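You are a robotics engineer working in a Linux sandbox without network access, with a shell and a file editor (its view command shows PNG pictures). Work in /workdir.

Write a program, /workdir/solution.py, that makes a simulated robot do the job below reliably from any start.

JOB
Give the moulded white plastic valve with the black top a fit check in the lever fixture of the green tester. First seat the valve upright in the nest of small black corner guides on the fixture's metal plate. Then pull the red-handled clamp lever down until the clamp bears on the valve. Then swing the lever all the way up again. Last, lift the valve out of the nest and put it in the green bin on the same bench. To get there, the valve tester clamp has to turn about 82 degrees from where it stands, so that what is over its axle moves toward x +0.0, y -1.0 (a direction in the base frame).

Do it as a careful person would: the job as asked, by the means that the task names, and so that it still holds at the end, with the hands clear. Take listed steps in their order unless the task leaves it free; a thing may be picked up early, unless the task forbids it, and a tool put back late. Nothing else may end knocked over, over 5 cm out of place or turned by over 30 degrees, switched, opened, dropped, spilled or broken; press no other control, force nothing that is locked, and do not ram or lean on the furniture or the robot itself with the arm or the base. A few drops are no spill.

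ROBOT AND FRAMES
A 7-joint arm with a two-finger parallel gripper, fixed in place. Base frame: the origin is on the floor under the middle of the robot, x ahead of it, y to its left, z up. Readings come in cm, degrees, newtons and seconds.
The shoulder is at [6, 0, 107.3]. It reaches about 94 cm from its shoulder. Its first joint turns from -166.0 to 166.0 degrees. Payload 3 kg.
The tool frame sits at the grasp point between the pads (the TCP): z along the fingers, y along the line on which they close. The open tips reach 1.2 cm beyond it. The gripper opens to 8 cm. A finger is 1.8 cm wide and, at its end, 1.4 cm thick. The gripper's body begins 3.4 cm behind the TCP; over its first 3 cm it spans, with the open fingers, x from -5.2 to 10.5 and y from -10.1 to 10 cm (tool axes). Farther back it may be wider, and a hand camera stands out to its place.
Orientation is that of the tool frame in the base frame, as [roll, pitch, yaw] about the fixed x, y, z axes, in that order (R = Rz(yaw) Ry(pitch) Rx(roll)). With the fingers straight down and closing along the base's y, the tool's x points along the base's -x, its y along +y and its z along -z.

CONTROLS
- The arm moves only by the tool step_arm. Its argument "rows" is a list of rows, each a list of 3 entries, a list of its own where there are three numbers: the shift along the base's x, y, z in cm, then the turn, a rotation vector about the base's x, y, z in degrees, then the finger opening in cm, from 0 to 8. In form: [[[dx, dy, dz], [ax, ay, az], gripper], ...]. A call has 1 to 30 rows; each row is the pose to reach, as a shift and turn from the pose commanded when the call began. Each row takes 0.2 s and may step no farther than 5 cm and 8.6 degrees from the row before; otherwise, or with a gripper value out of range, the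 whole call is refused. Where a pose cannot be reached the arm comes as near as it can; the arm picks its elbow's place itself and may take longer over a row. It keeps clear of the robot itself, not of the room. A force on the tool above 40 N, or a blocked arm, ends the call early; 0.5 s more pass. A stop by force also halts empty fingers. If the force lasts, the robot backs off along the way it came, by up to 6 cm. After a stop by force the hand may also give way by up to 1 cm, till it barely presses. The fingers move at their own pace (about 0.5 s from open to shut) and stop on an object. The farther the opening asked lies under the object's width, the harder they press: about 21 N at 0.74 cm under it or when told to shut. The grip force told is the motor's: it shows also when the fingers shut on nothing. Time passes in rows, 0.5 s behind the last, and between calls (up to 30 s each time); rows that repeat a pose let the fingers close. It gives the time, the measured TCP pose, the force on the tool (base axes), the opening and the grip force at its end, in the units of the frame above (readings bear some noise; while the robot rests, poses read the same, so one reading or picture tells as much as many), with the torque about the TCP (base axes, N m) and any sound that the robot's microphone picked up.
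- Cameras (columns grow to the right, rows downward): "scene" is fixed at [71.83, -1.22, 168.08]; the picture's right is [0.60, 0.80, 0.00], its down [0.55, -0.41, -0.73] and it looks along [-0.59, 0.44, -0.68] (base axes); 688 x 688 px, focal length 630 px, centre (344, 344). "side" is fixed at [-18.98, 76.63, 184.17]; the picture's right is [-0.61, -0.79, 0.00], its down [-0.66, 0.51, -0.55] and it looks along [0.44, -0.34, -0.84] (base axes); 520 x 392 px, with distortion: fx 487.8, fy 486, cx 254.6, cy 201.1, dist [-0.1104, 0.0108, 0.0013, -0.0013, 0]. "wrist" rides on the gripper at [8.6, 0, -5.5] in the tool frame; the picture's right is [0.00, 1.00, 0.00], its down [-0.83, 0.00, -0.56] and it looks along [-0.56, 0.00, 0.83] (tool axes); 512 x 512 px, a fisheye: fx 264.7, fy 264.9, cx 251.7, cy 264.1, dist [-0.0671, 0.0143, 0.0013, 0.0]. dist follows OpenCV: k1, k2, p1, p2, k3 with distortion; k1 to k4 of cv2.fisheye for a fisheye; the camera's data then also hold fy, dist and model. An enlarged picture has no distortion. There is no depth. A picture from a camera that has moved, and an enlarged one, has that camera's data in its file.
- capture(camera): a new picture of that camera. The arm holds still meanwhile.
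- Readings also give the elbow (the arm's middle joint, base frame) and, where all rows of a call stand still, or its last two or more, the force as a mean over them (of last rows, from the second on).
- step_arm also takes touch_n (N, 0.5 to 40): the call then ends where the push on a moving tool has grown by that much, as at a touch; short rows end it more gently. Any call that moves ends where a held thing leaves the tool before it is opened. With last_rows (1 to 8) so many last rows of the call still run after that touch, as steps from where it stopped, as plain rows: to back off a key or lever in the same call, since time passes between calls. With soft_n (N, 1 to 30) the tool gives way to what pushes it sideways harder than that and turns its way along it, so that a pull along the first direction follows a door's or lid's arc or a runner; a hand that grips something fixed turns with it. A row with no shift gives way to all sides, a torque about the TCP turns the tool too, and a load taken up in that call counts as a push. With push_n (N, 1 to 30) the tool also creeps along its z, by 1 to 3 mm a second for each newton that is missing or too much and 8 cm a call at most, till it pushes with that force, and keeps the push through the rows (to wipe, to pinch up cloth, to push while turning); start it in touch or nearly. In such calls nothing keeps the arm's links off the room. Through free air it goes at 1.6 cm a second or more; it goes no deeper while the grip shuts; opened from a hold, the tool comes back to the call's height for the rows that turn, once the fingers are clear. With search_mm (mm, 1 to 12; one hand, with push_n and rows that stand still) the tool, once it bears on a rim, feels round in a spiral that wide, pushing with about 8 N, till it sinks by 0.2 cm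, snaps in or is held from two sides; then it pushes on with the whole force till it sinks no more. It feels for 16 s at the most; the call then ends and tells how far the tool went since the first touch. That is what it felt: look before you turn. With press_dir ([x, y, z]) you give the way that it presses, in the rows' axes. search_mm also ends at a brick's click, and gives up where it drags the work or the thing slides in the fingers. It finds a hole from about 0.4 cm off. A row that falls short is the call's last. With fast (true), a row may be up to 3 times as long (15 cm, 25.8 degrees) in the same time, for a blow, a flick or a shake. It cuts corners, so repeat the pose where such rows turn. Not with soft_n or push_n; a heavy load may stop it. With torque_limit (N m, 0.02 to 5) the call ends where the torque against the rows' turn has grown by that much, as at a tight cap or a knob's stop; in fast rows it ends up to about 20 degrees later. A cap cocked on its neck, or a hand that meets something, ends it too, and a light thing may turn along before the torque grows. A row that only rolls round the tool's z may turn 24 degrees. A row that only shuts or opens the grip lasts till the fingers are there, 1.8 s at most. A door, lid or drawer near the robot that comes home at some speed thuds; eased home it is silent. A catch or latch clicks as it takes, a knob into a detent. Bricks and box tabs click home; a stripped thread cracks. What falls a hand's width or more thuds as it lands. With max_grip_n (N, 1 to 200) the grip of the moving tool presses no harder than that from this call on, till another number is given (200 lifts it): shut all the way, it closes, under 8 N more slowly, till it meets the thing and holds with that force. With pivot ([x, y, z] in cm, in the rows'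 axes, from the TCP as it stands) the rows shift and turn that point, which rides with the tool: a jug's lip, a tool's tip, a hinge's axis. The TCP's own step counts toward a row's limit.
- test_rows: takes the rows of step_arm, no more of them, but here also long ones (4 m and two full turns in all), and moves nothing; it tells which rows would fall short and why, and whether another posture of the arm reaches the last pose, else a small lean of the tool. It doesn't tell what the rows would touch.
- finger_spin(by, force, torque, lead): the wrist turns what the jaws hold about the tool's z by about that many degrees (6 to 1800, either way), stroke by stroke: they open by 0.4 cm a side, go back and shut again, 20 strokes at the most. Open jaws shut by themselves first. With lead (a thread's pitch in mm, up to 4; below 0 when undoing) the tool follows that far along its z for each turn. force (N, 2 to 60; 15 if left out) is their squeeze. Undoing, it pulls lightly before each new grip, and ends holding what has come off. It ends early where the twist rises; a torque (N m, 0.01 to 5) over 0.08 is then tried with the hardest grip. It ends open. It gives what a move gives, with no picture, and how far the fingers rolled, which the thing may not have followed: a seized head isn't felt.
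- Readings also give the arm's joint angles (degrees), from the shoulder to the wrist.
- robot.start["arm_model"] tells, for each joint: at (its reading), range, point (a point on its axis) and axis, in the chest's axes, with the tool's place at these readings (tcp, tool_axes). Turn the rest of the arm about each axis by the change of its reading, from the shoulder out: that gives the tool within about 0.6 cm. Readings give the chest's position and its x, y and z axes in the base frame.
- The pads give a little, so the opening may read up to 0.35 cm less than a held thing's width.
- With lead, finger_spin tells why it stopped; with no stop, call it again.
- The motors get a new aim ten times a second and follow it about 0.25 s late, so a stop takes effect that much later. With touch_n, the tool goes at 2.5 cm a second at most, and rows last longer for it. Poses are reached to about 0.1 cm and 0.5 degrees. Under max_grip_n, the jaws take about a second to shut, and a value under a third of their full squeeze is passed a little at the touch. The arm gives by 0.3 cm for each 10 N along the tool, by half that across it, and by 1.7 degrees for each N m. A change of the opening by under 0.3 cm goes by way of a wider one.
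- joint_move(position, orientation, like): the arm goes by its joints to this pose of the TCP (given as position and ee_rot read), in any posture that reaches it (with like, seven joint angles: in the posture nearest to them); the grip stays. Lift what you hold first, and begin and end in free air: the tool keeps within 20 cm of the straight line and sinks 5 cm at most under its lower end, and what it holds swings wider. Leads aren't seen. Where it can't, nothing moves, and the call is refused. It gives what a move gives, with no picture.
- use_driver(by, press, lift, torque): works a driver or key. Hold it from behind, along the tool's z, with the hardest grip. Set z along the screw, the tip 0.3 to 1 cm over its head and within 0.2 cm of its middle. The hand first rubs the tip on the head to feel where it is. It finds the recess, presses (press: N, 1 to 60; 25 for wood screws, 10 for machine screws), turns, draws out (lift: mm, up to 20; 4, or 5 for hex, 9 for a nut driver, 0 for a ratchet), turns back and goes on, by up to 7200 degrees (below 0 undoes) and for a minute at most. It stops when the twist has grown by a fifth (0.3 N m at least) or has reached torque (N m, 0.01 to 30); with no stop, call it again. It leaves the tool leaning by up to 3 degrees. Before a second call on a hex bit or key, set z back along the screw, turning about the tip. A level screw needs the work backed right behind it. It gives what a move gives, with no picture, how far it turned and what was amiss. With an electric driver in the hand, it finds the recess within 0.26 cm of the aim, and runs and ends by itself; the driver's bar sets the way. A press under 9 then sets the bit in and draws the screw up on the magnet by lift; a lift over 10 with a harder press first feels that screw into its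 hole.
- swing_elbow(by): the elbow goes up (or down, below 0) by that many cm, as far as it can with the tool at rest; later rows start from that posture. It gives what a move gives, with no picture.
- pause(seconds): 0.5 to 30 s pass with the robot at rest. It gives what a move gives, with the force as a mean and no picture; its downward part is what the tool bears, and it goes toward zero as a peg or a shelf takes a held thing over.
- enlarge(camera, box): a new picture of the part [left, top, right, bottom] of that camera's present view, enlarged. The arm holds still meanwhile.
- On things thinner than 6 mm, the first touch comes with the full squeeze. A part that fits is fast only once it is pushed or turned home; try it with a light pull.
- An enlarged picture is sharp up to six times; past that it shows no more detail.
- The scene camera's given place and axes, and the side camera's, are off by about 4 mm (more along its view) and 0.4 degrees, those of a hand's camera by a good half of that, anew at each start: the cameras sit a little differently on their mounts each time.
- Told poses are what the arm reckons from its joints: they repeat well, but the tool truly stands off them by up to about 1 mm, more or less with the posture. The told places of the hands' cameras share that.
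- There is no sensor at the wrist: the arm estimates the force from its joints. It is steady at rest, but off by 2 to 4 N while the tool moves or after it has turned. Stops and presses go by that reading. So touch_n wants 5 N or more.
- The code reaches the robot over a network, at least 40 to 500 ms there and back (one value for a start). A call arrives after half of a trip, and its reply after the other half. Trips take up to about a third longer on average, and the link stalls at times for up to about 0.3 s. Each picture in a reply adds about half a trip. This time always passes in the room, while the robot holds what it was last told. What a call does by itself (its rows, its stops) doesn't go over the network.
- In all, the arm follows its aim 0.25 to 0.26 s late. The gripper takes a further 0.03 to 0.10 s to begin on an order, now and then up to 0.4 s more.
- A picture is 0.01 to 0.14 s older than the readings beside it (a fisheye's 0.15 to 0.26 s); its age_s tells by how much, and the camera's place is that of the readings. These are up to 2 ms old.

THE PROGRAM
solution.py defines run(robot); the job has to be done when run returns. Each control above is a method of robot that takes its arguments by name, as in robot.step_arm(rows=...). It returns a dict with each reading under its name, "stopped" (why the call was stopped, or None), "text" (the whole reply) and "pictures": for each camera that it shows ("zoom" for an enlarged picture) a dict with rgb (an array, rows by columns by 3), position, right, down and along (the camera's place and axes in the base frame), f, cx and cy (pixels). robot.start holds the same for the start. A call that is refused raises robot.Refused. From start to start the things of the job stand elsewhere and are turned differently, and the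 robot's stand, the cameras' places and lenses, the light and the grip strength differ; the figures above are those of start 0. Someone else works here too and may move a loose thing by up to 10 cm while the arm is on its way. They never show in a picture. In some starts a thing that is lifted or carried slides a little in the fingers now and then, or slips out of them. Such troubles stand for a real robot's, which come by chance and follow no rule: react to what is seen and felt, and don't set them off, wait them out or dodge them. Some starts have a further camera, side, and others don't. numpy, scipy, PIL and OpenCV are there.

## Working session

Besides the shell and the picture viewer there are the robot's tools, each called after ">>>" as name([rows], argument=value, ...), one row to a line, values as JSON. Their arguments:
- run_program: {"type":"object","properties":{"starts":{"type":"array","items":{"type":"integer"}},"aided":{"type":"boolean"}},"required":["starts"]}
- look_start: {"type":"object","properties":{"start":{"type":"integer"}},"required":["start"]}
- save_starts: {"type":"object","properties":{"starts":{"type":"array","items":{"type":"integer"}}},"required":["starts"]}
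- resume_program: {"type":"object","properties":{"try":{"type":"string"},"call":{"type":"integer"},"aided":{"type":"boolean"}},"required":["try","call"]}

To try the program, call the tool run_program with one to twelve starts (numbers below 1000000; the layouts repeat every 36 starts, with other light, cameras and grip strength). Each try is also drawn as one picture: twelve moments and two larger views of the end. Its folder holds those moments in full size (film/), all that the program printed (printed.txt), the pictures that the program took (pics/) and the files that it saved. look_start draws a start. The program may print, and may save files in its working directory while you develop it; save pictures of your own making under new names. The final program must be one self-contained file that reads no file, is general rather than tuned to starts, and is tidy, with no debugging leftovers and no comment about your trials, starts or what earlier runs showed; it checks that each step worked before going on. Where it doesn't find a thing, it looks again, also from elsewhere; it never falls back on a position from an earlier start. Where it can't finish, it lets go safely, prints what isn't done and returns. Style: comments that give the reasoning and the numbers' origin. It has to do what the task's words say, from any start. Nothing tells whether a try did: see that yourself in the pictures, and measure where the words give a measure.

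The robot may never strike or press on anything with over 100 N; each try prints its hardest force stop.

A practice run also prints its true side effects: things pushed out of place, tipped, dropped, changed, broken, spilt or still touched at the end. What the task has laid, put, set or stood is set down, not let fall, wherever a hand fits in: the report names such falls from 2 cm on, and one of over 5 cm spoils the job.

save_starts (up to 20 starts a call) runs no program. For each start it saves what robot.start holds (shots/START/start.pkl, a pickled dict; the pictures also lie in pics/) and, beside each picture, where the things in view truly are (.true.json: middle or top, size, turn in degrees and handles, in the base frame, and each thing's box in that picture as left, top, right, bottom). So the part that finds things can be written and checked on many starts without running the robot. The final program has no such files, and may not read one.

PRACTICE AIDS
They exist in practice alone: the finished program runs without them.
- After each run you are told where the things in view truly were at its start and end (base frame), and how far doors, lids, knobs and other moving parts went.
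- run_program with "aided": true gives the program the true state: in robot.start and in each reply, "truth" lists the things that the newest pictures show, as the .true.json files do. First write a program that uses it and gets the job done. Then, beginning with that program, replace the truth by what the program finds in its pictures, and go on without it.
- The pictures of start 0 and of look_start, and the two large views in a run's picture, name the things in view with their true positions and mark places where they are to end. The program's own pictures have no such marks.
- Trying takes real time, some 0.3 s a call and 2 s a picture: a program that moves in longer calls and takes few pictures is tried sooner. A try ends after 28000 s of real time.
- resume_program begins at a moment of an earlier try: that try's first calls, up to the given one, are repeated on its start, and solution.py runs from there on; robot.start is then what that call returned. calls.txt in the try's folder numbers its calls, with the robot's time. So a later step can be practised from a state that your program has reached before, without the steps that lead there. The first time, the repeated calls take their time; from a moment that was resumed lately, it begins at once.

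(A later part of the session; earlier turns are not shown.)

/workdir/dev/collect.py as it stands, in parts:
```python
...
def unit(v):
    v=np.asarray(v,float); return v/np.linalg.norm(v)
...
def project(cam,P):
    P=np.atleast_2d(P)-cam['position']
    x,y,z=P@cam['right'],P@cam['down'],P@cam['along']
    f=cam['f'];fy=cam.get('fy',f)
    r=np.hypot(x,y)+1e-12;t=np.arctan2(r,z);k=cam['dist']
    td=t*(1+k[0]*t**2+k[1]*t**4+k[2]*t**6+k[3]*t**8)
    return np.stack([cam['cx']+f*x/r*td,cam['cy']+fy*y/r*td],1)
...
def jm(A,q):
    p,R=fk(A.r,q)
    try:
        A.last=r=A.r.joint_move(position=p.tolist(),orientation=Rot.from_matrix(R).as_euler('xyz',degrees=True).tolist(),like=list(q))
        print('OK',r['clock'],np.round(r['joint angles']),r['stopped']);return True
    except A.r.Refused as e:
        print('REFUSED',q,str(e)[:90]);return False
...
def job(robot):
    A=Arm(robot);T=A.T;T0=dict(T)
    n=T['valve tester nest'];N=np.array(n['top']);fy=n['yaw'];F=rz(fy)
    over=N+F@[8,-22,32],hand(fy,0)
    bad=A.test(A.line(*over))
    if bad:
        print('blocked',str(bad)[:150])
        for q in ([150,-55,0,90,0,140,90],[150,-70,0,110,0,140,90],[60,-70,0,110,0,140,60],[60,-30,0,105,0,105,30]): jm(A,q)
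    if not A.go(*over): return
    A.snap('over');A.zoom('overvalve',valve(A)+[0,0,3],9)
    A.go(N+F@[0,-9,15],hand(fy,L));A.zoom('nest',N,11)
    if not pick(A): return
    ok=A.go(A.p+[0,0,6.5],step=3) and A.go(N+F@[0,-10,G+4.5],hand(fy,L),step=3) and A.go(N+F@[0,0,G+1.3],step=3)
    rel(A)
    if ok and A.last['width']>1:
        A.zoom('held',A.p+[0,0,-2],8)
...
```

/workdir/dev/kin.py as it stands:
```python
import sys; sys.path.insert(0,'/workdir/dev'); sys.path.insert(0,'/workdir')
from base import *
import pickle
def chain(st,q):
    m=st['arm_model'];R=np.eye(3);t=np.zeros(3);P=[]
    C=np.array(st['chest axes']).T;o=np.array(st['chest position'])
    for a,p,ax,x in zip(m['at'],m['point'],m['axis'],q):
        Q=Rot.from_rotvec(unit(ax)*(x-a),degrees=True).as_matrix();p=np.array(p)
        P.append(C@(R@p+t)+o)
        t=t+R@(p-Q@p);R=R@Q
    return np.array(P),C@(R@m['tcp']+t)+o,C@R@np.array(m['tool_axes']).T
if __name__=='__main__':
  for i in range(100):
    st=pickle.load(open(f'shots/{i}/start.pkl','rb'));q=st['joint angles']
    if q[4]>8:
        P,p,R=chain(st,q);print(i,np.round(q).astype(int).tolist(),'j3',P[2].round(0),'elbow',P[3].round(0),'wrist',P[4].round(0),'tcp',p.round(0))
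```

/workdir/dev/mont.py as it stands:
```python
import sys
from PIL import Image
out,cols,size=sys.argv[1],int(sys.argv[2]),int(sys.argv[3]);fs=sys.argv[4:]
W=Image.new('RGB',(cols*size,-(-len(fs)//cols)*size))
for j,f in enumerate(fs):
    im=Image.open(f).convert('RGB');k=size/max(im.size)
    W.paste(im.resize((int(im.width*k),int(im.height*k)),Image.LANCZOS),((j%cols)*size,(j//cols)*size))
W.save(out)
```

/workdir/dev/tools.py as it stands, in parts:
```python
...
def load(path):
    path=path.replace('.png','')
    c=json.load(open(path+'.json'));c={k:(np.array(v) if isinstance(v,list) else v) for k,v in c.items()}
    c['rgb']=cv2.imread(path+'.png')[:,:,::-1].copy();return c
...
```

>>> run_program(starts=[47,71,12,79], aided=true)

```text
start 47: the program ran to its end; ended at 14 s after 8 calls; force stops 0; side effects: none; picture: runs/013_start47/film.png
truly, at the start (base frame, cm): solenoid valve middle [28.7, 32.9, 88.3], turned 174.0 degrees; valve tester nest top [20.0, 68.0, 87.0], turned 0.0 degrees; valve tester clamp middle [20.0, 74.5, 106.8], turned to 85.0 degrees (shut -3.0, open 85.0); parts bin middle [53.0, 42.2, 88.0], turned -72.0 degrees
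truly, at the end (base frame, cm): solenoid valve middle [28.7, 32.9, 88.3], turned 174.0 degrees; valve tester nest top [20.0, 68.0, 87.0], turned 0.0 degrees; valve tester clamp middle [20.0, 74.5, 106.8], turned to 85.0 degrees (shut -3.0, open 85.0); parts bin middle [53.0, 42.2, 88.0], turned -72.0 degrees
truly, parts that move: valve tester clamp turns from -3 (shut) to 85 (open) degrees: 85 at the start, 85 to 85 on the way, 85 at the end
blocked row 4, 5, 6, 7, 8, 9, 10, 11, 12, 13 (row 4: the arm would m
None
[-48.79   4.77 134.98] [ 59. -30.  84.  68.  33. 112.  69.] [-8.91, -8.69, 135.01]
OK 7.5 [142. -55.   0.  90.   1. 140.  84.] None
OK 8.9 [143. -70.   0. 110.   0. 140.  83.] None
OK 12.2 [ 56. -70.   0. 110.   0. 140.  56.] None
OK 14.2 [ 58. -30.   1. 105.   1. 105.  29.] None
None

start 71: the program ran to its end; ended at 18 s after 8 calls; force stops 0; side effects: none; picture: runs/013_start71/film.png
truly, at the start (base frame, cm): solenoid valve middle [10.8, 29.6, 88.3], turned 161.0 degrees; valve tester nest top [15.0, 63.0, 87.0], turned 0.0 degrees; valve tester clamp middle [15.0, 69.5, 106.8], turned to 85.0 degrees (shut -3.0, open 85.0); parts bin middle [51.5, 35.4, 88.0], turned 111.0 degrees; hose cuff middle [1.0, 33.3, 87.7], turned 90.0 degrees
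truly, at the end (base frame, cm): solenoid valve middle [10.8, 29.6, 88.3], turned 161.0 degrees; valve tester nest top [15.0, 63.0, 87.0], turned 0.0 degrees; valve tester clamp middle [15.0, 69.5, 106.8], turned to 85.0 degrees (shut -3.0, open 85.0); parts bin middle [51.5, 35.4, 88.0], turned 111.0 degrees
truly, parts that move: valve tester clamp turns from -3 (shut) to 85 (open) degrees: 85 at the start, 85 to 85 on the way, 85 at the end
blocked row 4, 5, 6, 7, 8, 9, 10, 11, 12, 13 (row 4: the arm would m
None
[-48.77   4.75 135.01] [ 41. -60.  53.  64.  72. 134.  57.] [-17.0, -11.5, 127.4]
OK 9.9 [142. -55.   0.  90.   1. 140.  84.] None
OK 11.5 [143. -70.   0. 110.   0. 140.  83.] None
OK 15.0 [ 56. -70.   0. 110.   0. 140.  57.] None
OK 17.2 [ 58. -30.   1. 105.   1. 105.  29.] None
None

start 12: the program crashed; ended at 1 s after 3 calls; force stops 0; side effects: none; picture: runs/013_start12/film.png
truly, at the start (base frame, cm): solenoid valve middle [22.2, 32.3, 88.3], turned -160.0 degrees; valve tester nest top [15.0, 63.0, 87.0], turned 0.0 degrees; valve tester clamp middle [15.0, 69.5, 106.8], turned to 85.0 degrees (shut -3.0, open 85.0); parts bin middle [57.8, 41.7, 88.0], turned 120.0 degrees; hose cuff middle [9.7, 38.0, 87.7], turned 90.0 degrees
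truly, at the end (base frame, cm): solenoid valve middle [22.2, 32.3, 88.3], turned -160.0 degrees; valve tester nest top [15.0, 63.0, 87.0], turned 0.0 degrees; valve tester clamp middle [15.0, 69.5, 106.8], turned to 85.0 degrees (shut -3.0, open 85.0); parts bin middle [57.8, 41.7, 88.0], turned 120.0 degrees; hose cuff middle [9.7, 38.0, 87.7], turned 90.0 degrees
truly, parts that move: valve tester clamp turns from -3 (shut) to 85 (open) degrees: 85 at the start, 85 to 85 on the way, 85 at the end
blocked row 3, 4, 5, 6, 7, 8, 9, 10, 11, 12, 13 (row 3: the arm woul
row 1, 2, 3, 4, 5, 6, 7, 8, 9, 10, 11, 12, 13, 14, 15 (row 1: the arm would meet the robot's body; short by 4.3 cm and 5.0 degrees; another posture of the arm reaches the last pose)
Traceback (most recent call last):
  File "solution.py", line 83, in run
    try: job(robot)
         ~~~^^^^^^^
  File "solution.py", line 94, in job
    print(A.test(poses));A.rows(poses+poses[-1:]);print(A.p,np.round(A.last['joint angles']),A.last['elbow'])
                         ~~~~~~^^^^^^^^^^^^^^^^^^
  File "solution.py", line 31, in rows
    s.last=s.r.step_arm(rows=rows,**kw);s.see(s.last)
           ~~~~~~~~~~~~^^^^^^^^^^^^^^^^
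Refused: row 5 steps farther than a row can; nothing moved

start 79: the program ran to its end; ended at 17 s after 8 calls; force stops 0; side effects: none; picture: runs/013_start79/film.png
truly, at the start (base frame, cm): solenoid valve middle [11.2, 43.1, 88.3], turned -31.0 degrees; valve tester nest top [15.0, 63.0, 87.0], turned 0.0 degrees; valve tester clamp middle [15.0, 69.5, 106.8], turned to 85.0 degrees (shut -3.0, open 85.0); parts bin middle [47.4, 43.9, 88.0], turned -9.0 degrees; hose cuff middle [1.0, 32.4, 87.7], turned 90.0 degrees; cable offcut middle [-41.0, 34.1, 85.4]; cable offcut middle [-41.0, 41.0, 85.4]
truly, at the end (base frame, cm): solenoid valve middle [11.2, 43.1, 88.3], turned -31.0 degrees; valve tester nest top [15.0, 63.0, 87.0], turned 0.0 degrees; valve tester clamp middle [15.0, 69.5, 106.8], turned to 85.0 degrees (shut -3.0, open 85.0); parts bin middle [47.4, 43.9, 88.0], turned -9.0 degrees
truly, parts that move: valve tester clamp turns from -3 (shut) to 85 (open) degrees: 85 at the start, 85 to 85 on the way, 85 at the end
blocked row 4, 5, 6, 7, 8, 9, 10, 11, 12, 13 (row 4: the arm would m
None
[-48.81   4.8  134.97] [ 31. -70.  38.  63.  92. 145.  58.] [-20.11, -9.7, 124.4]
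OK 9.8 [142. -55.   0.  90.   1. 140.  84.] None
OK 11.2 [143. -70.  -0. 110.   0. 140.  83.] None
OK 14.4 [ 56. -70.  -0. 110.   0. 140.  56.] None
OK 16.5 [ 58. -30.   2. 105.   1. 105.  29.] None
None
```

```bash
cd /workdir; cat > dev/t2.py <<'E'
import sys; sys.path.insert(0,'dev')
from tools import *
from kin import *
ims=[]
for i,c in ((47,'wrist'),(47,'side'),(71,'side'),(12,'wrist'),(12,'scene'),(12,'side'),(79,'scene'),(79,'side'),(25,'side')):
    st=pickle.load(open(f'shots/{i}/start.pkl','rb'));cam=load(f'shots/{i}/pics/000_{c}');im=cv2.resize(cam['rgb'],None,fx=2,fy=2)
    P,p,R=chain(st,st['joint angles'])
    def pl(X,col): 
        X=np.array(X,float);X=np.concatenate([np.linspace(a,b,10) for a,b in zip(X,X[1:])]);X=X[(X-cam['position'])@cam['along']>5]
        if len(X): cv2.polylines(im,[(2*project(cam,X)).astype(np.int32)],False,col,2)
    pl([[-16,17,74],[-16,17,165]],(255,0,0));pl(list(P)+[p],(0,0,255))
    cv2.imwrite(f'pics/k{len(ims)}.png',im[:,:,::-1]);ims.append(1)
E
python dev/t2.py;python dev/mont.py pics/m.png 3 600 pics/k?.png
```

```text
(no output)
```

View /workdir/pics/m.png

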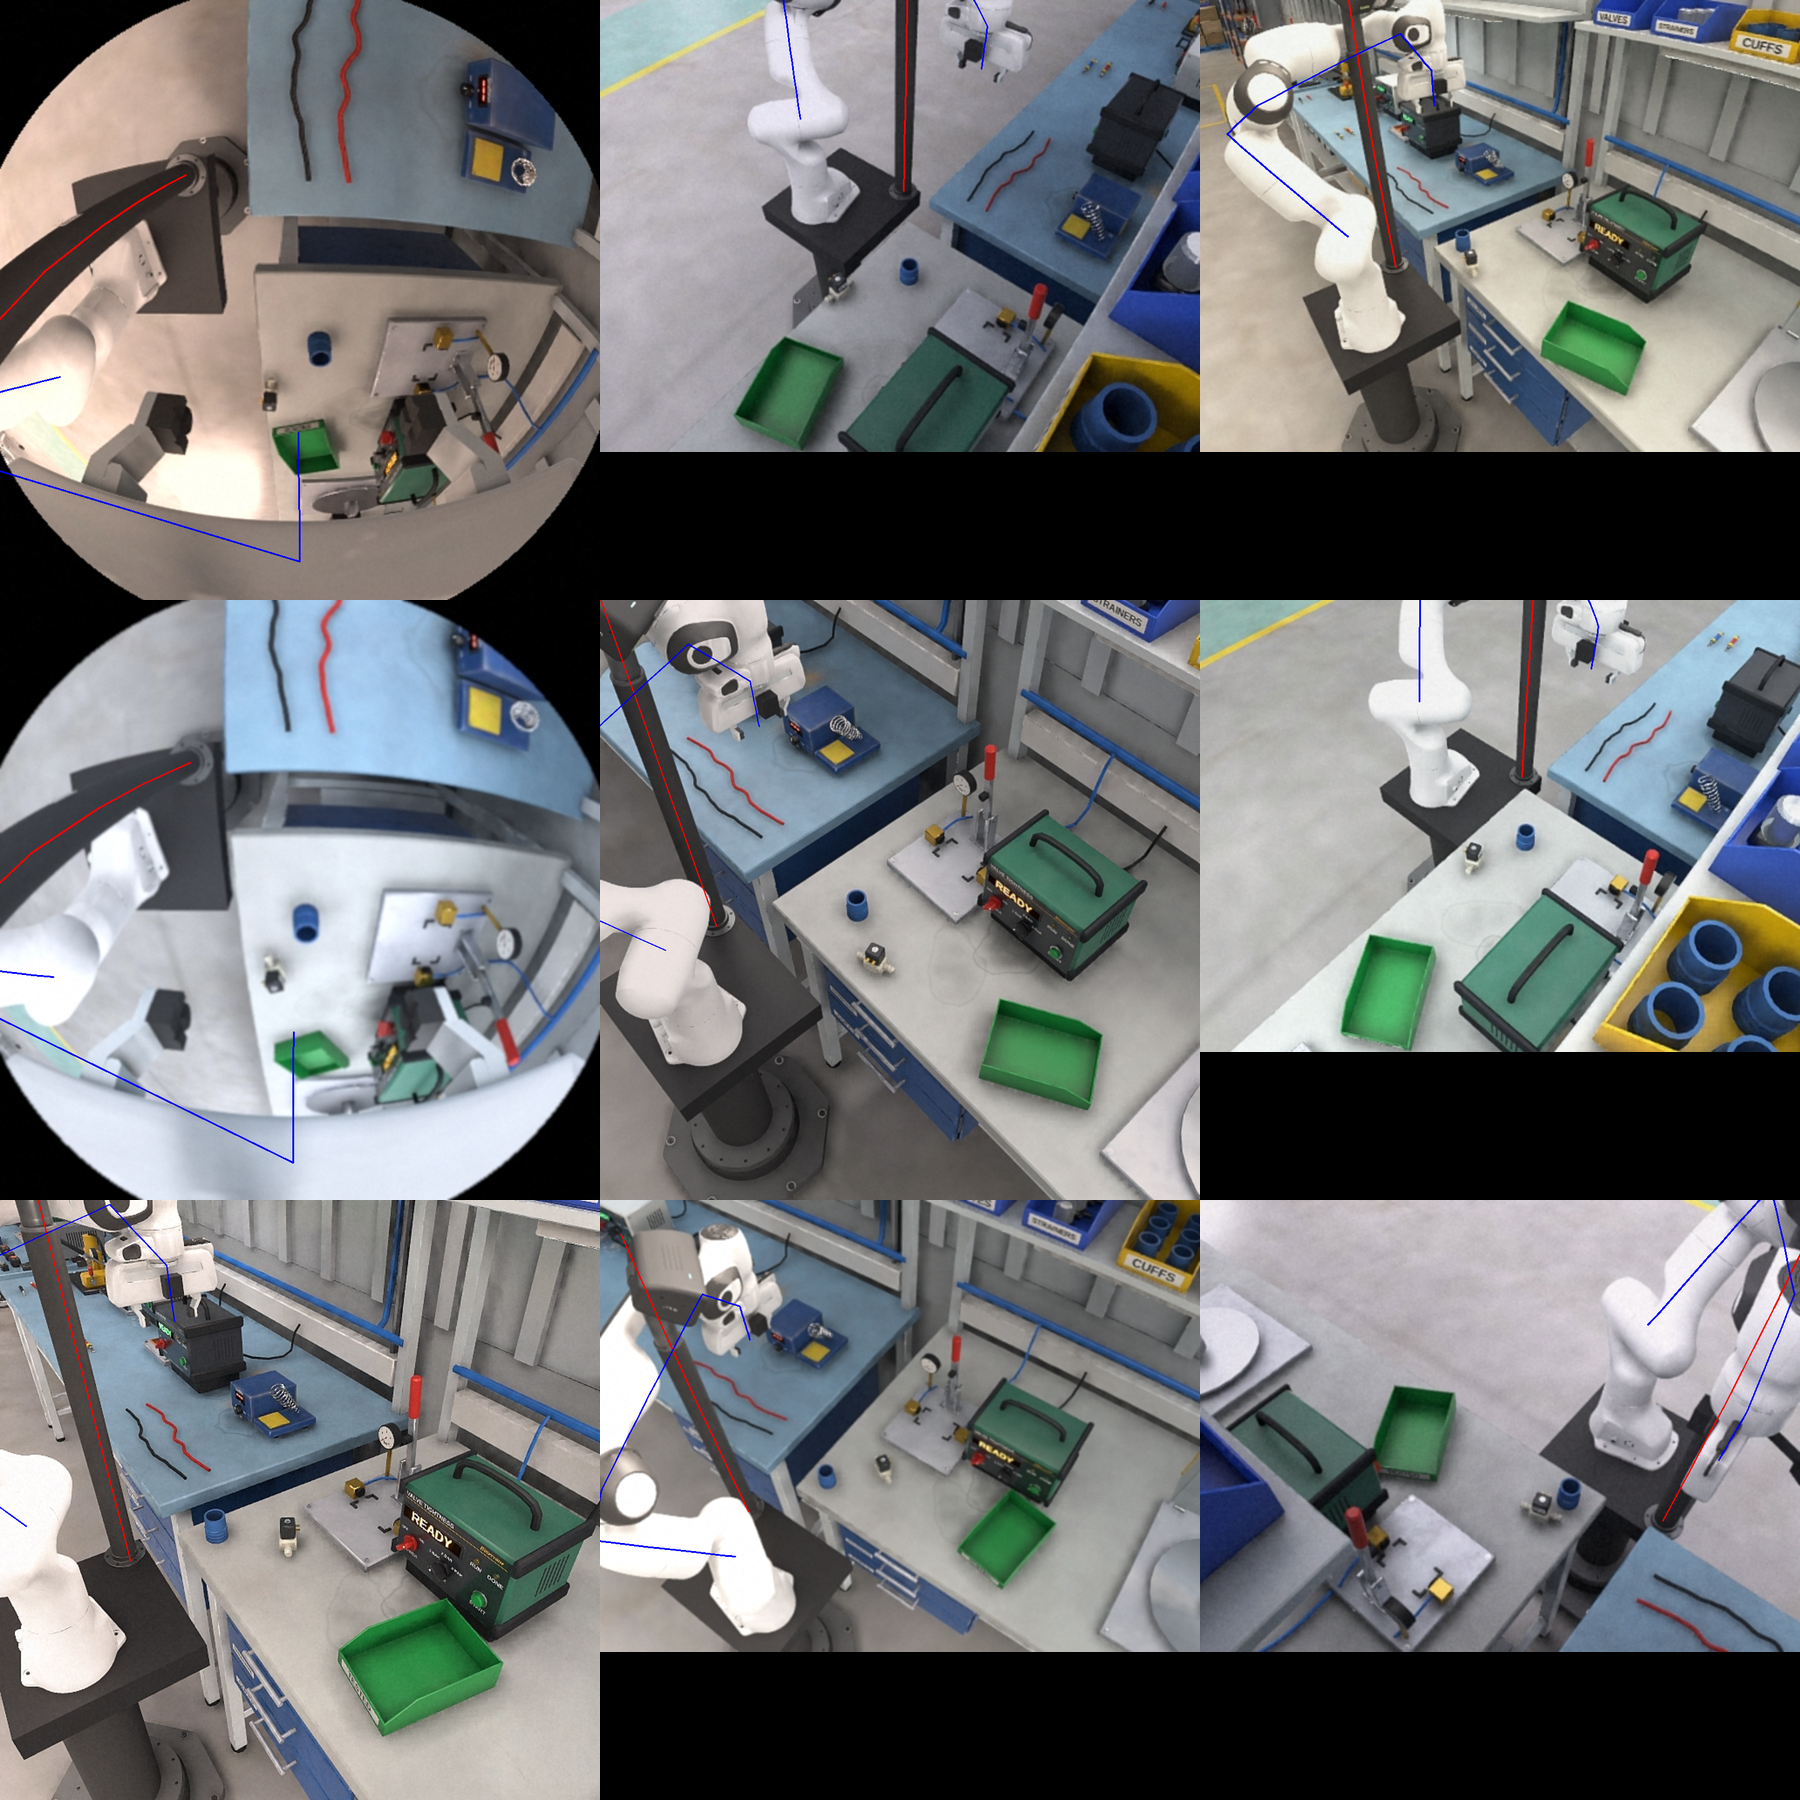

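```bash
cd /workdir; cat > dev/t3.py <<'E'
import sys; sys.path.insert(0,'dev')
from kin import *
from scipy.optimize import minimize
def frames(st,q):
    m=st['arm_model'];R=np.eye(3);t=np.zeros(3);P=[];A=[]
    o=np.array(st['chest position'])
    for a,p,ax,x in zip(m['at'],m['point'],m['axis'],q):
        Q=Rot.from_rotvec(unit(ax)*(x-a),degrees=True).as_matrix();p=np.array(p)
        P.append(R@p+t+o);A.append(R@ax)
        t=t+R@(p-Q@p);R=R@Q
    return P,A,R@m['tcp']+t+o,R@np.array(m['tool_axes']).T
def spheres(st,q):
    P,A,p,R=frames(st,q);S=[]
    W=P[4];a=A[4];b=A[5]
    for d in(-31,-26,-21): S.append((*(W+a*d),6))
    for d in(-20,-16,-12,-8,-4): S.append((*(W+a*d+b*8),3))
    for d in(-1,3,7): S.append((*(W+b*d),5))
    for d in(-6,0,6): S.append((*(P[3]+A[3]*d),6))
    for t in(.3,.6,.9): S.append((*(P[0]+(P[2]-P[0])*t),6))
    for d in(12,17,22,27): S.append((*(p-R[:,2]*d),4.5))
    for y in(-7,0,7): S.append((*(p+R@[0,y,-6.5]),4))
    S.append((*(p+R@[8.6,0,-6]),3))
    return np.array(S),p
def clear(st,q):
    S,p=spheres(st,q)
    d=np.hypot(np.hypot(S[:,0]+16,S[:,1]-17),np.maximum(0,S[:,2]-150))-S[:,3]-2.2
    h=np.linalg.norm(S[:,:3]-[-14,17,156],axis=1)-S[:,3]-7
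    return min(d.min(),h.min())
ST=[pickle.load(open(f'shots/{i}/start.pkl','rb')) for i in (0,12,25,47,71,79)]
def prof(st,qa,qb,n=12): return np.array([clear(st,qa+(np.array(qb)-qa)*t) for t in np.linspace(0,1,n+1)])
if __name__=='__main__':
    for st in ST:
        q=np.array(st['joint angles']);print(q,prof(st,q,[150,-55,0,90,0,140,90],20).round(1)[:9])
    for goal in ([150,-25,0,95,0,110,94],[150,-30,0,90,0,110,94],[140,-30,20,90,10,110,94],[160,-35,0,90,0,115,100],[120,-35,45,90,20,115,100],[110,-40,60,90,20,115,100]):
        print(goal,spheres(ST[0],goal)[1].round(0))
        for st in ST[:3]:
            q=np.array(st['joint angles']);print('  ',prof(st,q,goal,20).round(1)[[0,1,2,3,4,5,6,8,10,15,20]])
    W=[[160,-35,0,90,0,115,100],[150,-55,0,90,0,140,90],[150,-70,0,110,0,140,90],[60,-70,0,110,0,140,60],[60,-30,0,105,0,105,30]]
    for a,b in zip(W,W[1:]): print(b,spheres(ST[0],b)[1].round(0),prof(ST[0],np.array(a,float),b).round(1))
E
python dev/t3.py
```

```text
[ 49.  -39.6  48.7 109.9  28.9  97.5  94.4] [ 1.  -0.2 -3.  -5.4 -7.1 -7.2 -5.8 -3.6 -3.8]
[ 41.1 -52.5  47.  118.7  36.3 100.4  81.7] [ 2.1  0.2 -2.7 -5.4 -6.5 -6.1 -5.  -4.7 -4.3]
[ 61.  -35.6  47.5 114.6  25.4  91.2 103. ] [ 2.3  1.2 -1.  -3.2 -5.  -5.8 -5.5 -4.1 -2.6]
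[ 49.6 -38.5  47.7 111.   27.6  96.4  93.6] [ 0.7  0.4 -2.5 -5.1 -7.3 -8.1 -6.9 -4.7 -4.5]
[ 59.8 -34.9  45.5 115.3  24.   90.6  99.8] [ 0.6  1.6 -1.  -3.5 -5.8 -7.3 -7.3 -5.8 -3.9]
[ 60.7 -35.4  47.  114.8  25.   91.  102.2] [ 2.1  1.5 -1.1 -3.4 -5.2 -6.2 -6.  -4.6 -3. ]
[150, -25, 0, 95, 0, 110, 94] [-25.  18. 140.]
   [  1.    0.6  -1.3  -3.   -4.6  -6.1  -7.5  -9.5 -10.   -7.9  -6.1]
   [  2.1   0.8  -1.4  -3.5  -5.5  -7.2  -8.7 -10.4  -9.6  -7.7  -6.1]
   [ 2.3  2.1  0.6 -0.9 -2.3 -3.6 -4.9 -6.9 -8.2 -7.9 -6.1]
[150, -30, 0, 90, 0, 110, 94] [-22.  16. 146.]
   [ 1.   0.4 -1.8 -3.8 -5.7 -7.4 -8.8 -9.2 -7.3 -4.7 -4.4]
   [ 2.1  0.6 -1.9 -4.3 -6.4 -8.2 -9.4 -8.3 -6.3 -6.5 -4.5]
   [ 2.3  1.9  0.1 -1.7 -3.4 -4.9 -6.3 -8.  -7.8 -3.8 -4.4]
[140, -30, 20, 90, 10, 110, 94] [-29.   3. 144.]
   [ 1.   0.8 -0.9 -2.4 -3.7 -4.6 -5.1 -4.8 -3.3  2.   6.8]
   [ 2.1  1.2 -0.8 -2.5 -4.  -5.1 -5.7 -5.2 -3.3  2.1  6.8]
   [ 2.3  2.1  0.9 -0.3 -1.4 -2.3 -2.9 -3.1 -2.3  2.2  6.8]
[160, -35, 0, 90, 0, 115, 100] [-20.   9. 148.]
   [ 1.   0.1 -2.2 -4.4 -6.3 -7.6 -8.  -6.3 -3.5 -2.6 -1.6]
   [ 2.1  0.4 -2.3 -4.7 -6.6 -7.7 -7.6 -5.  -5.  -3.3 -1.6]
   [ 2.3  1.6 -0.2 -2.1 -3.7 -5.1 -5.9 -5.9 -4.2 -1.7 -1.6]
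[120, -35, 45, 90, 20, 115, 100] [-32.  -9. 138.]
   [ 1.   1.3  0.3 -0.5 -1.  -1.1 -0.8  0.8  3.3 11.  18.9]
   [ 2.1  1.6  0.2 -1.  -1.5 -1.3 -0.8  0.7  3.2 11.  18.9]
   [ 2.3  2.2  1.4  0.9  0.8  0.8  1.   2.3  4.3 11.3 18.9]
[110, -40, 60, 90, 20, 115, 100] [-35. -14. 132.]
   [ 1.   1.6  0.9  0.6  0.7  1.2  2.2  4.8  8.2 18.1 24.9]
   [ 2.1  1.8  0.6 -0.1 -0.   0.7  2.1  5.   8.3 18.2 24.9]
   [ 2.3  2.3  1.6  1.5  1.9  2.8  3.7  6.1  9.2 18.4 24.9]
[150, -55, 0, 90, 0, 140, 90] [  2.   2. 149.] [-1.6 -2.1 -2.3 -3.3 -4.1 -4.3 -4.  -3.2 -2.  -0.5  1.   2.7  4.5]
[150, -70, 0, 110, 0, 140, 90] [  6.   0. 140.] [ 4.5  4.9  5.3  5.7  6.1  6.6  7.1  7.6  8.1  8.7  9.2  9.8 10.4]
[60, -70, 0, 110, 0, 140, 60] [  6.   0. 140.] [10.4 10.3 10.3 10.3 10.4 10.6 10.8 11.1 11.5 11.9 12.3 12.8 11.5]
[60, -30, 0, 105, 0, 105, 30] [ 24.  30. 136.] [11.5 10.1  9.   8.2  7.8  7.8  8.   7.9  7.9  8.   8.1  8.3  8.5]
```

```bash
cd /workdir; cat > dev/t4.py <<'E'
import sys; sys.path.insert(0,'dev')
from t3 import *
def dev(st,a,b):
    P=np.array([spheres(st,np.array(a)+(np.array(b)-a)*t)[1] for t in np.linspace(0,1,9)]);u=unit(P[-1]-P[0]+1e-6);d=P-P[0]
    return np.linalg.norm(d-np.outer(d@u,u),axis=1).max().round(1),P[:,2].min().round(1)
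for d in ([20,5,10,-25,0,20,0],[25,10,5,-20,0,15,0],[25,0,10,-25,0,20,0],[20,10,15,-20,0,10,0],[25,0,10,-30,0,25,0],[30,0,10,-30,-10,30,0]):
    print(d)
    for st in ST[:4]:
        q=np.array(st['joint angles']);print('  ',spheres(st,q+d)[1].round(0),prof(st,q,q+d,10).round(1))
for W in ([[110,-40,60,80,20,125,100],[150,-65,30,100,0,140,90],[150,-70,0,110,0,140,90],[60,-70,0,110,0,140,60],[60,-30,0,105,0,105,30]],
          [[110,-40,60,80,20,125,100],[130,-70,20,110,0,140,90],[60,-70,0,110,0,140,60]],
          [[120,-40,60,80,20,125,100],[160,-70,0,110,0,140,90],[60,-70,0,110,0,140,60]]):
    print()
    for st in ST[:4]:
        q=np.array(st['joint angles'])+[25,0,10,-30,0,25,0];print('  ',prof(st,q,W[0],10).round(1),dev(st,q,W[0]))
    for a,b in zip(W,W[1:]): print(b,spheres(ST[0],b)[1].round(0),prof(ST[0],np.array(a,float),b).round(1),dev(ST[0],a,b))
E
python dev/t4.py
```

```text
[20, 5, 10, -25, 0, 20, 0]
   [-36.  15. 135.] [1.  1.5 0.7 0.2 0.2 0.5 1.3 2.4 3.7 5.2 6.9]
   [-35.  16. 130.] [2.1 2.1 1.2 0.8 1.  1.4 2.3 3.4 4.8 6.4 8.2]
   [-38.  12. 133.] [2.3 2.6 2.2 1.9 1.9 2.3 3.  4.  5.2 6.6 8.2]
   [-35.  16. 135.] [ 0.7  1.4  1.   0.3 -0.   0.1  0.6  1.5  2.7  4.1  5.6]
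[25, 10, 5, -20, 0, 15, 0]
   [-35.  18. 134.] [ 1.   1.7  0.8  0.2 -0.2 -0.3 -0.2  0.1  0.7  1.4  2.3]
   [-33.  18. 130.] [ 2.1  2.2  1.3  0.6  0.2 -0.1  0.   0.3  0.9  1.7  2.7]
   [-37.  16. 132.] [2.3 2.7 2.3 2.1 1.9 1.9 2.1 2.6 3.1 3.9 4.7]
   [-34.  20. 134.] [ 0.7  1.2  1.3  0.6  0.  -0.3 -0.4 -0.2  0.1  0.7  1.5]
[25, 0, 10, -25, 0, 20, 0]
   [-38.   9. 135.] [ 1.   1.2  0.3  0.   0.5  1.6  3.2  5.1  7.3  9.7 12.2]
   [-37.  10. 129.] [ 2.1  1.6  0.6  0.4  1.3  2.5  4.1  6.1  8.4 10.8 13.4]
   [-39.   6. 134.] [ 2.3  2.2  1.8  1.8  2.2  3.2  4.6  6.4  8.5 10.7 13. ]
   [-37.  10. 135.] [ 0.7  1.7  0.5 -0.1 -0.1  0.7  2.1  3.9  6.   8.3 10.7]
[20, 10, 15, -20, 0, 10, 0]
   [-39.  18. 131.] [1.  1.5 1.8 1.8 2.  2.5 3.2 4.1 5.1 6.3 7.4]
   [-37.  19. 126.] [2.1 2.5 2.  1.8 2.1 2.8 3.8 5.1 6.3 7.6 8.9]
   [-41.  14. 129.] [2.3 2.8 2.8 3.1 3.8 4.6 5.3 6.  6.7 7.5 8.3]
   [-38.  19. 131.] [0.7 1.1 1.6 1.9 2.  2.3 2.8 3.6 4.5 5.6 6.4]
[25, 0, 10, -30, 0, 25, 0]
   [-38.   6. 137.] [ 1.   1.  -0.1 -0.3  0.3  1.6  3.5  5.8  8.3 11.  13.8]
   [-37.   7. 131.] [ 2.1  1.5  0.4  0.5  1.3  2.6  4.6  6.9  9.6 12.3 15.2]
   [-38.   3. 136.] [ 2.3  2.2  1.5  1.3  1.8  3.   4.7  6.8  9.2 11.6 14.2]
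   [-37.   8. 137.] [ 0.7  1.4  0.1 -0.6 -0.4  0.7  2.3  4.5  6.9  9.5 12.3]
[30, 0, 10, -30, -10, 30, 0]
   [-34.   4. 137.] [ 1.   0.9 -0.1 -0.2  0.7  2.4  4.6  7.3 10.1 13.  16.1]
   [-33.   5. 131.] [ 2.1  1.3  0.2  0.5  1.6  3.3  5.6  8.2 11.1 14.  17. ]
   [-35.   2. 136.] [ 2.3  2.1  1.5  1.5  2.3  3.8  5.9  8.3 10.9 13.7 16.5]
   [-33.   6. 137.] [ 0.7  1.3 -0.1 -0.6 -0.1  1.3  3.4  5.9  8.7 11.6 14.6]

   [13.8 15.5 17.3 19.  20.8 22.5 24.1 24.3 24.5 24.7 24.9] (np.float64(1.9), np.float64(136.5))
   [15.2 16.8 18.4 20.1 21.7 23.3 24.4 24.6 24.7 24.9 24.9] (np.float64(2.0), np.float64(130.7))
   [14.2 15.9 17.6 19.3 21.  22.7 24.2 24.4 24.6 24.7 24.9] (np.float64(1.5), np.float64(135.9))
   [12.3 14.1 16.  18.  19.9 21.8 23.6 24.3 24.5 24.7 24.9] (np.float64(2.1), np.float64(136.4))
[150, -65, 30, 100, 0, 140, 90] [ -1. -15. 140.] [24.9 25.3 25.7 26.  26.4 26.7 27.  27.3 27.4 26.5 25.6 24.8 24.1] (np.float64(2.4), np.float64(136.5))
[150, -70, 0, 110, 0, 140, 90] [  6.   0. 140.] [24.1 22.4 20.7 19.1 17.6 16.2 14.9 13.8 12.7 11.9 11.2 10.7 10.4] (np.float64(1.2), np.float64(139.9))
[60, -70, 0, 110, 0, 140, 60] [  6.   0. 140.] [10.4 10.3 10.3 10.3 10.4 10.6 10.8 11.1 11.5 11.9 12.3 12.8 11.5] (np.float64(0.1), np.float64(139.9))
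[60, -30, 0, 105, 0, 105, 30] [ 24.  30. 136.] [11.5 10.1  9.   8.2  7.8  7.8  8.   7.9  7.9  8.   8.1  8.3  8.5] (np.float64(2.9), np.float64(136.0))

   [13.8 15.5 17.3 19.  20.8 22.5 24.1 24.3 24.5 24.7 24.9] (np.float64(1.9), np.float64(136.5))
   [15.2 16.8 18.4 20.1 21.7 23.3 24.4 24.6 24.7 24.9 24.9] (np.float64(2.0), np.float64(130.7))
   [14.2 15.9 17.6 19.3 21.  22.7 24.2 24.4 24.6 24.7 24.9] (np.float64(1.5), np.float64(135.9))
   [12.3 14.1 16.  18.  19.9 21.8 23.6 24.3 24.5 24.7 24.9] (np.float64(2.1), np.float64(136.4))
[130, -70, 20, 110, 0, 140, 90] [ -2.  -7. 138.] [24.9 25.3 25.6 26.  25.5 23.2 21.  18.9 17.1 15.5 14.4 13.7 13.4] (np.float64(1.9), np.float64(136.5))
[60, -70, 0, 110, 0, 140, 60] [  6.   0. 140.] [13.4 11.7 10.2  9.   8.2  7.7  7.7  8.   8.7  9.6 10.8 11.6 11.5] (np.float64(3.3), np.float64(138.2))

   [13.8 16.  18.2 20.4 22.6 24.2 24.4 24.7 24.9 25.1 25.3] (np.float64(3.1), np.float64(136.5))
   [15.2 17.3 19.4 21.4 23.5 24.5 24.8 25.  25.2 25.3 25.4] (np.float64(3.3), np.float64(130.7))
   [14.2 16.4 18.5 20.7 22.8 24.3 24.5 24.8 25.  25.1 25.3] (np.float64(2.6), np.float64(135.9))
   [12.3 14.6 17.  19.3 21.7 24.  24.4 24.7 24.9 25.1 25.3] (np.float64(3.4), np.float64(136.4))
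[160, -70, 0, 110, 0, 140, 90] [  6.   0. 140.] [25.3 25.7 26.1 26.5 26.8 23.9 21.  18.2 15.7 13.6 12.  11.1 10.8] (np.float64(4.3), np.float64(136.5))
[60, -70, 0, 110, 0, 140, 60] [  6.   0. 140.] [10.8 10.5 10.4 10.3 10.3 10.4 10.6 10.9 11.2 11.7 12.2 12.8 11.5] (np.float64(0.1), np.float64(139.9))
```

```bash
cd /workdir; python - <<'E'
s=open('dev/collect.py').read()
s=s.replace("for q in ([150,-55,0,90,0,140,90],[150,-70,0,110,0,140,90],[60,-70,0,110,0,140,60],[60,-30,0,105,0,105,30]): jm(A,q)",
"for q in (np.array(A.last['joint angles'])+[20,10,20,-20,0,10,0],[110,-40,60,80,20,125,100],[140,-70,10,110,0,140,90],[60,-70,0,110,0,140,60],[60,-30,0,105,0,105,30]): jm(A,q)")
s=s.replace("print('blocked',str(bad)[:150])","print('blocked')")
open('dev/collect.py','w').write(s);open('solution.py','w').write(s)
E
```

```text
(no output)
```

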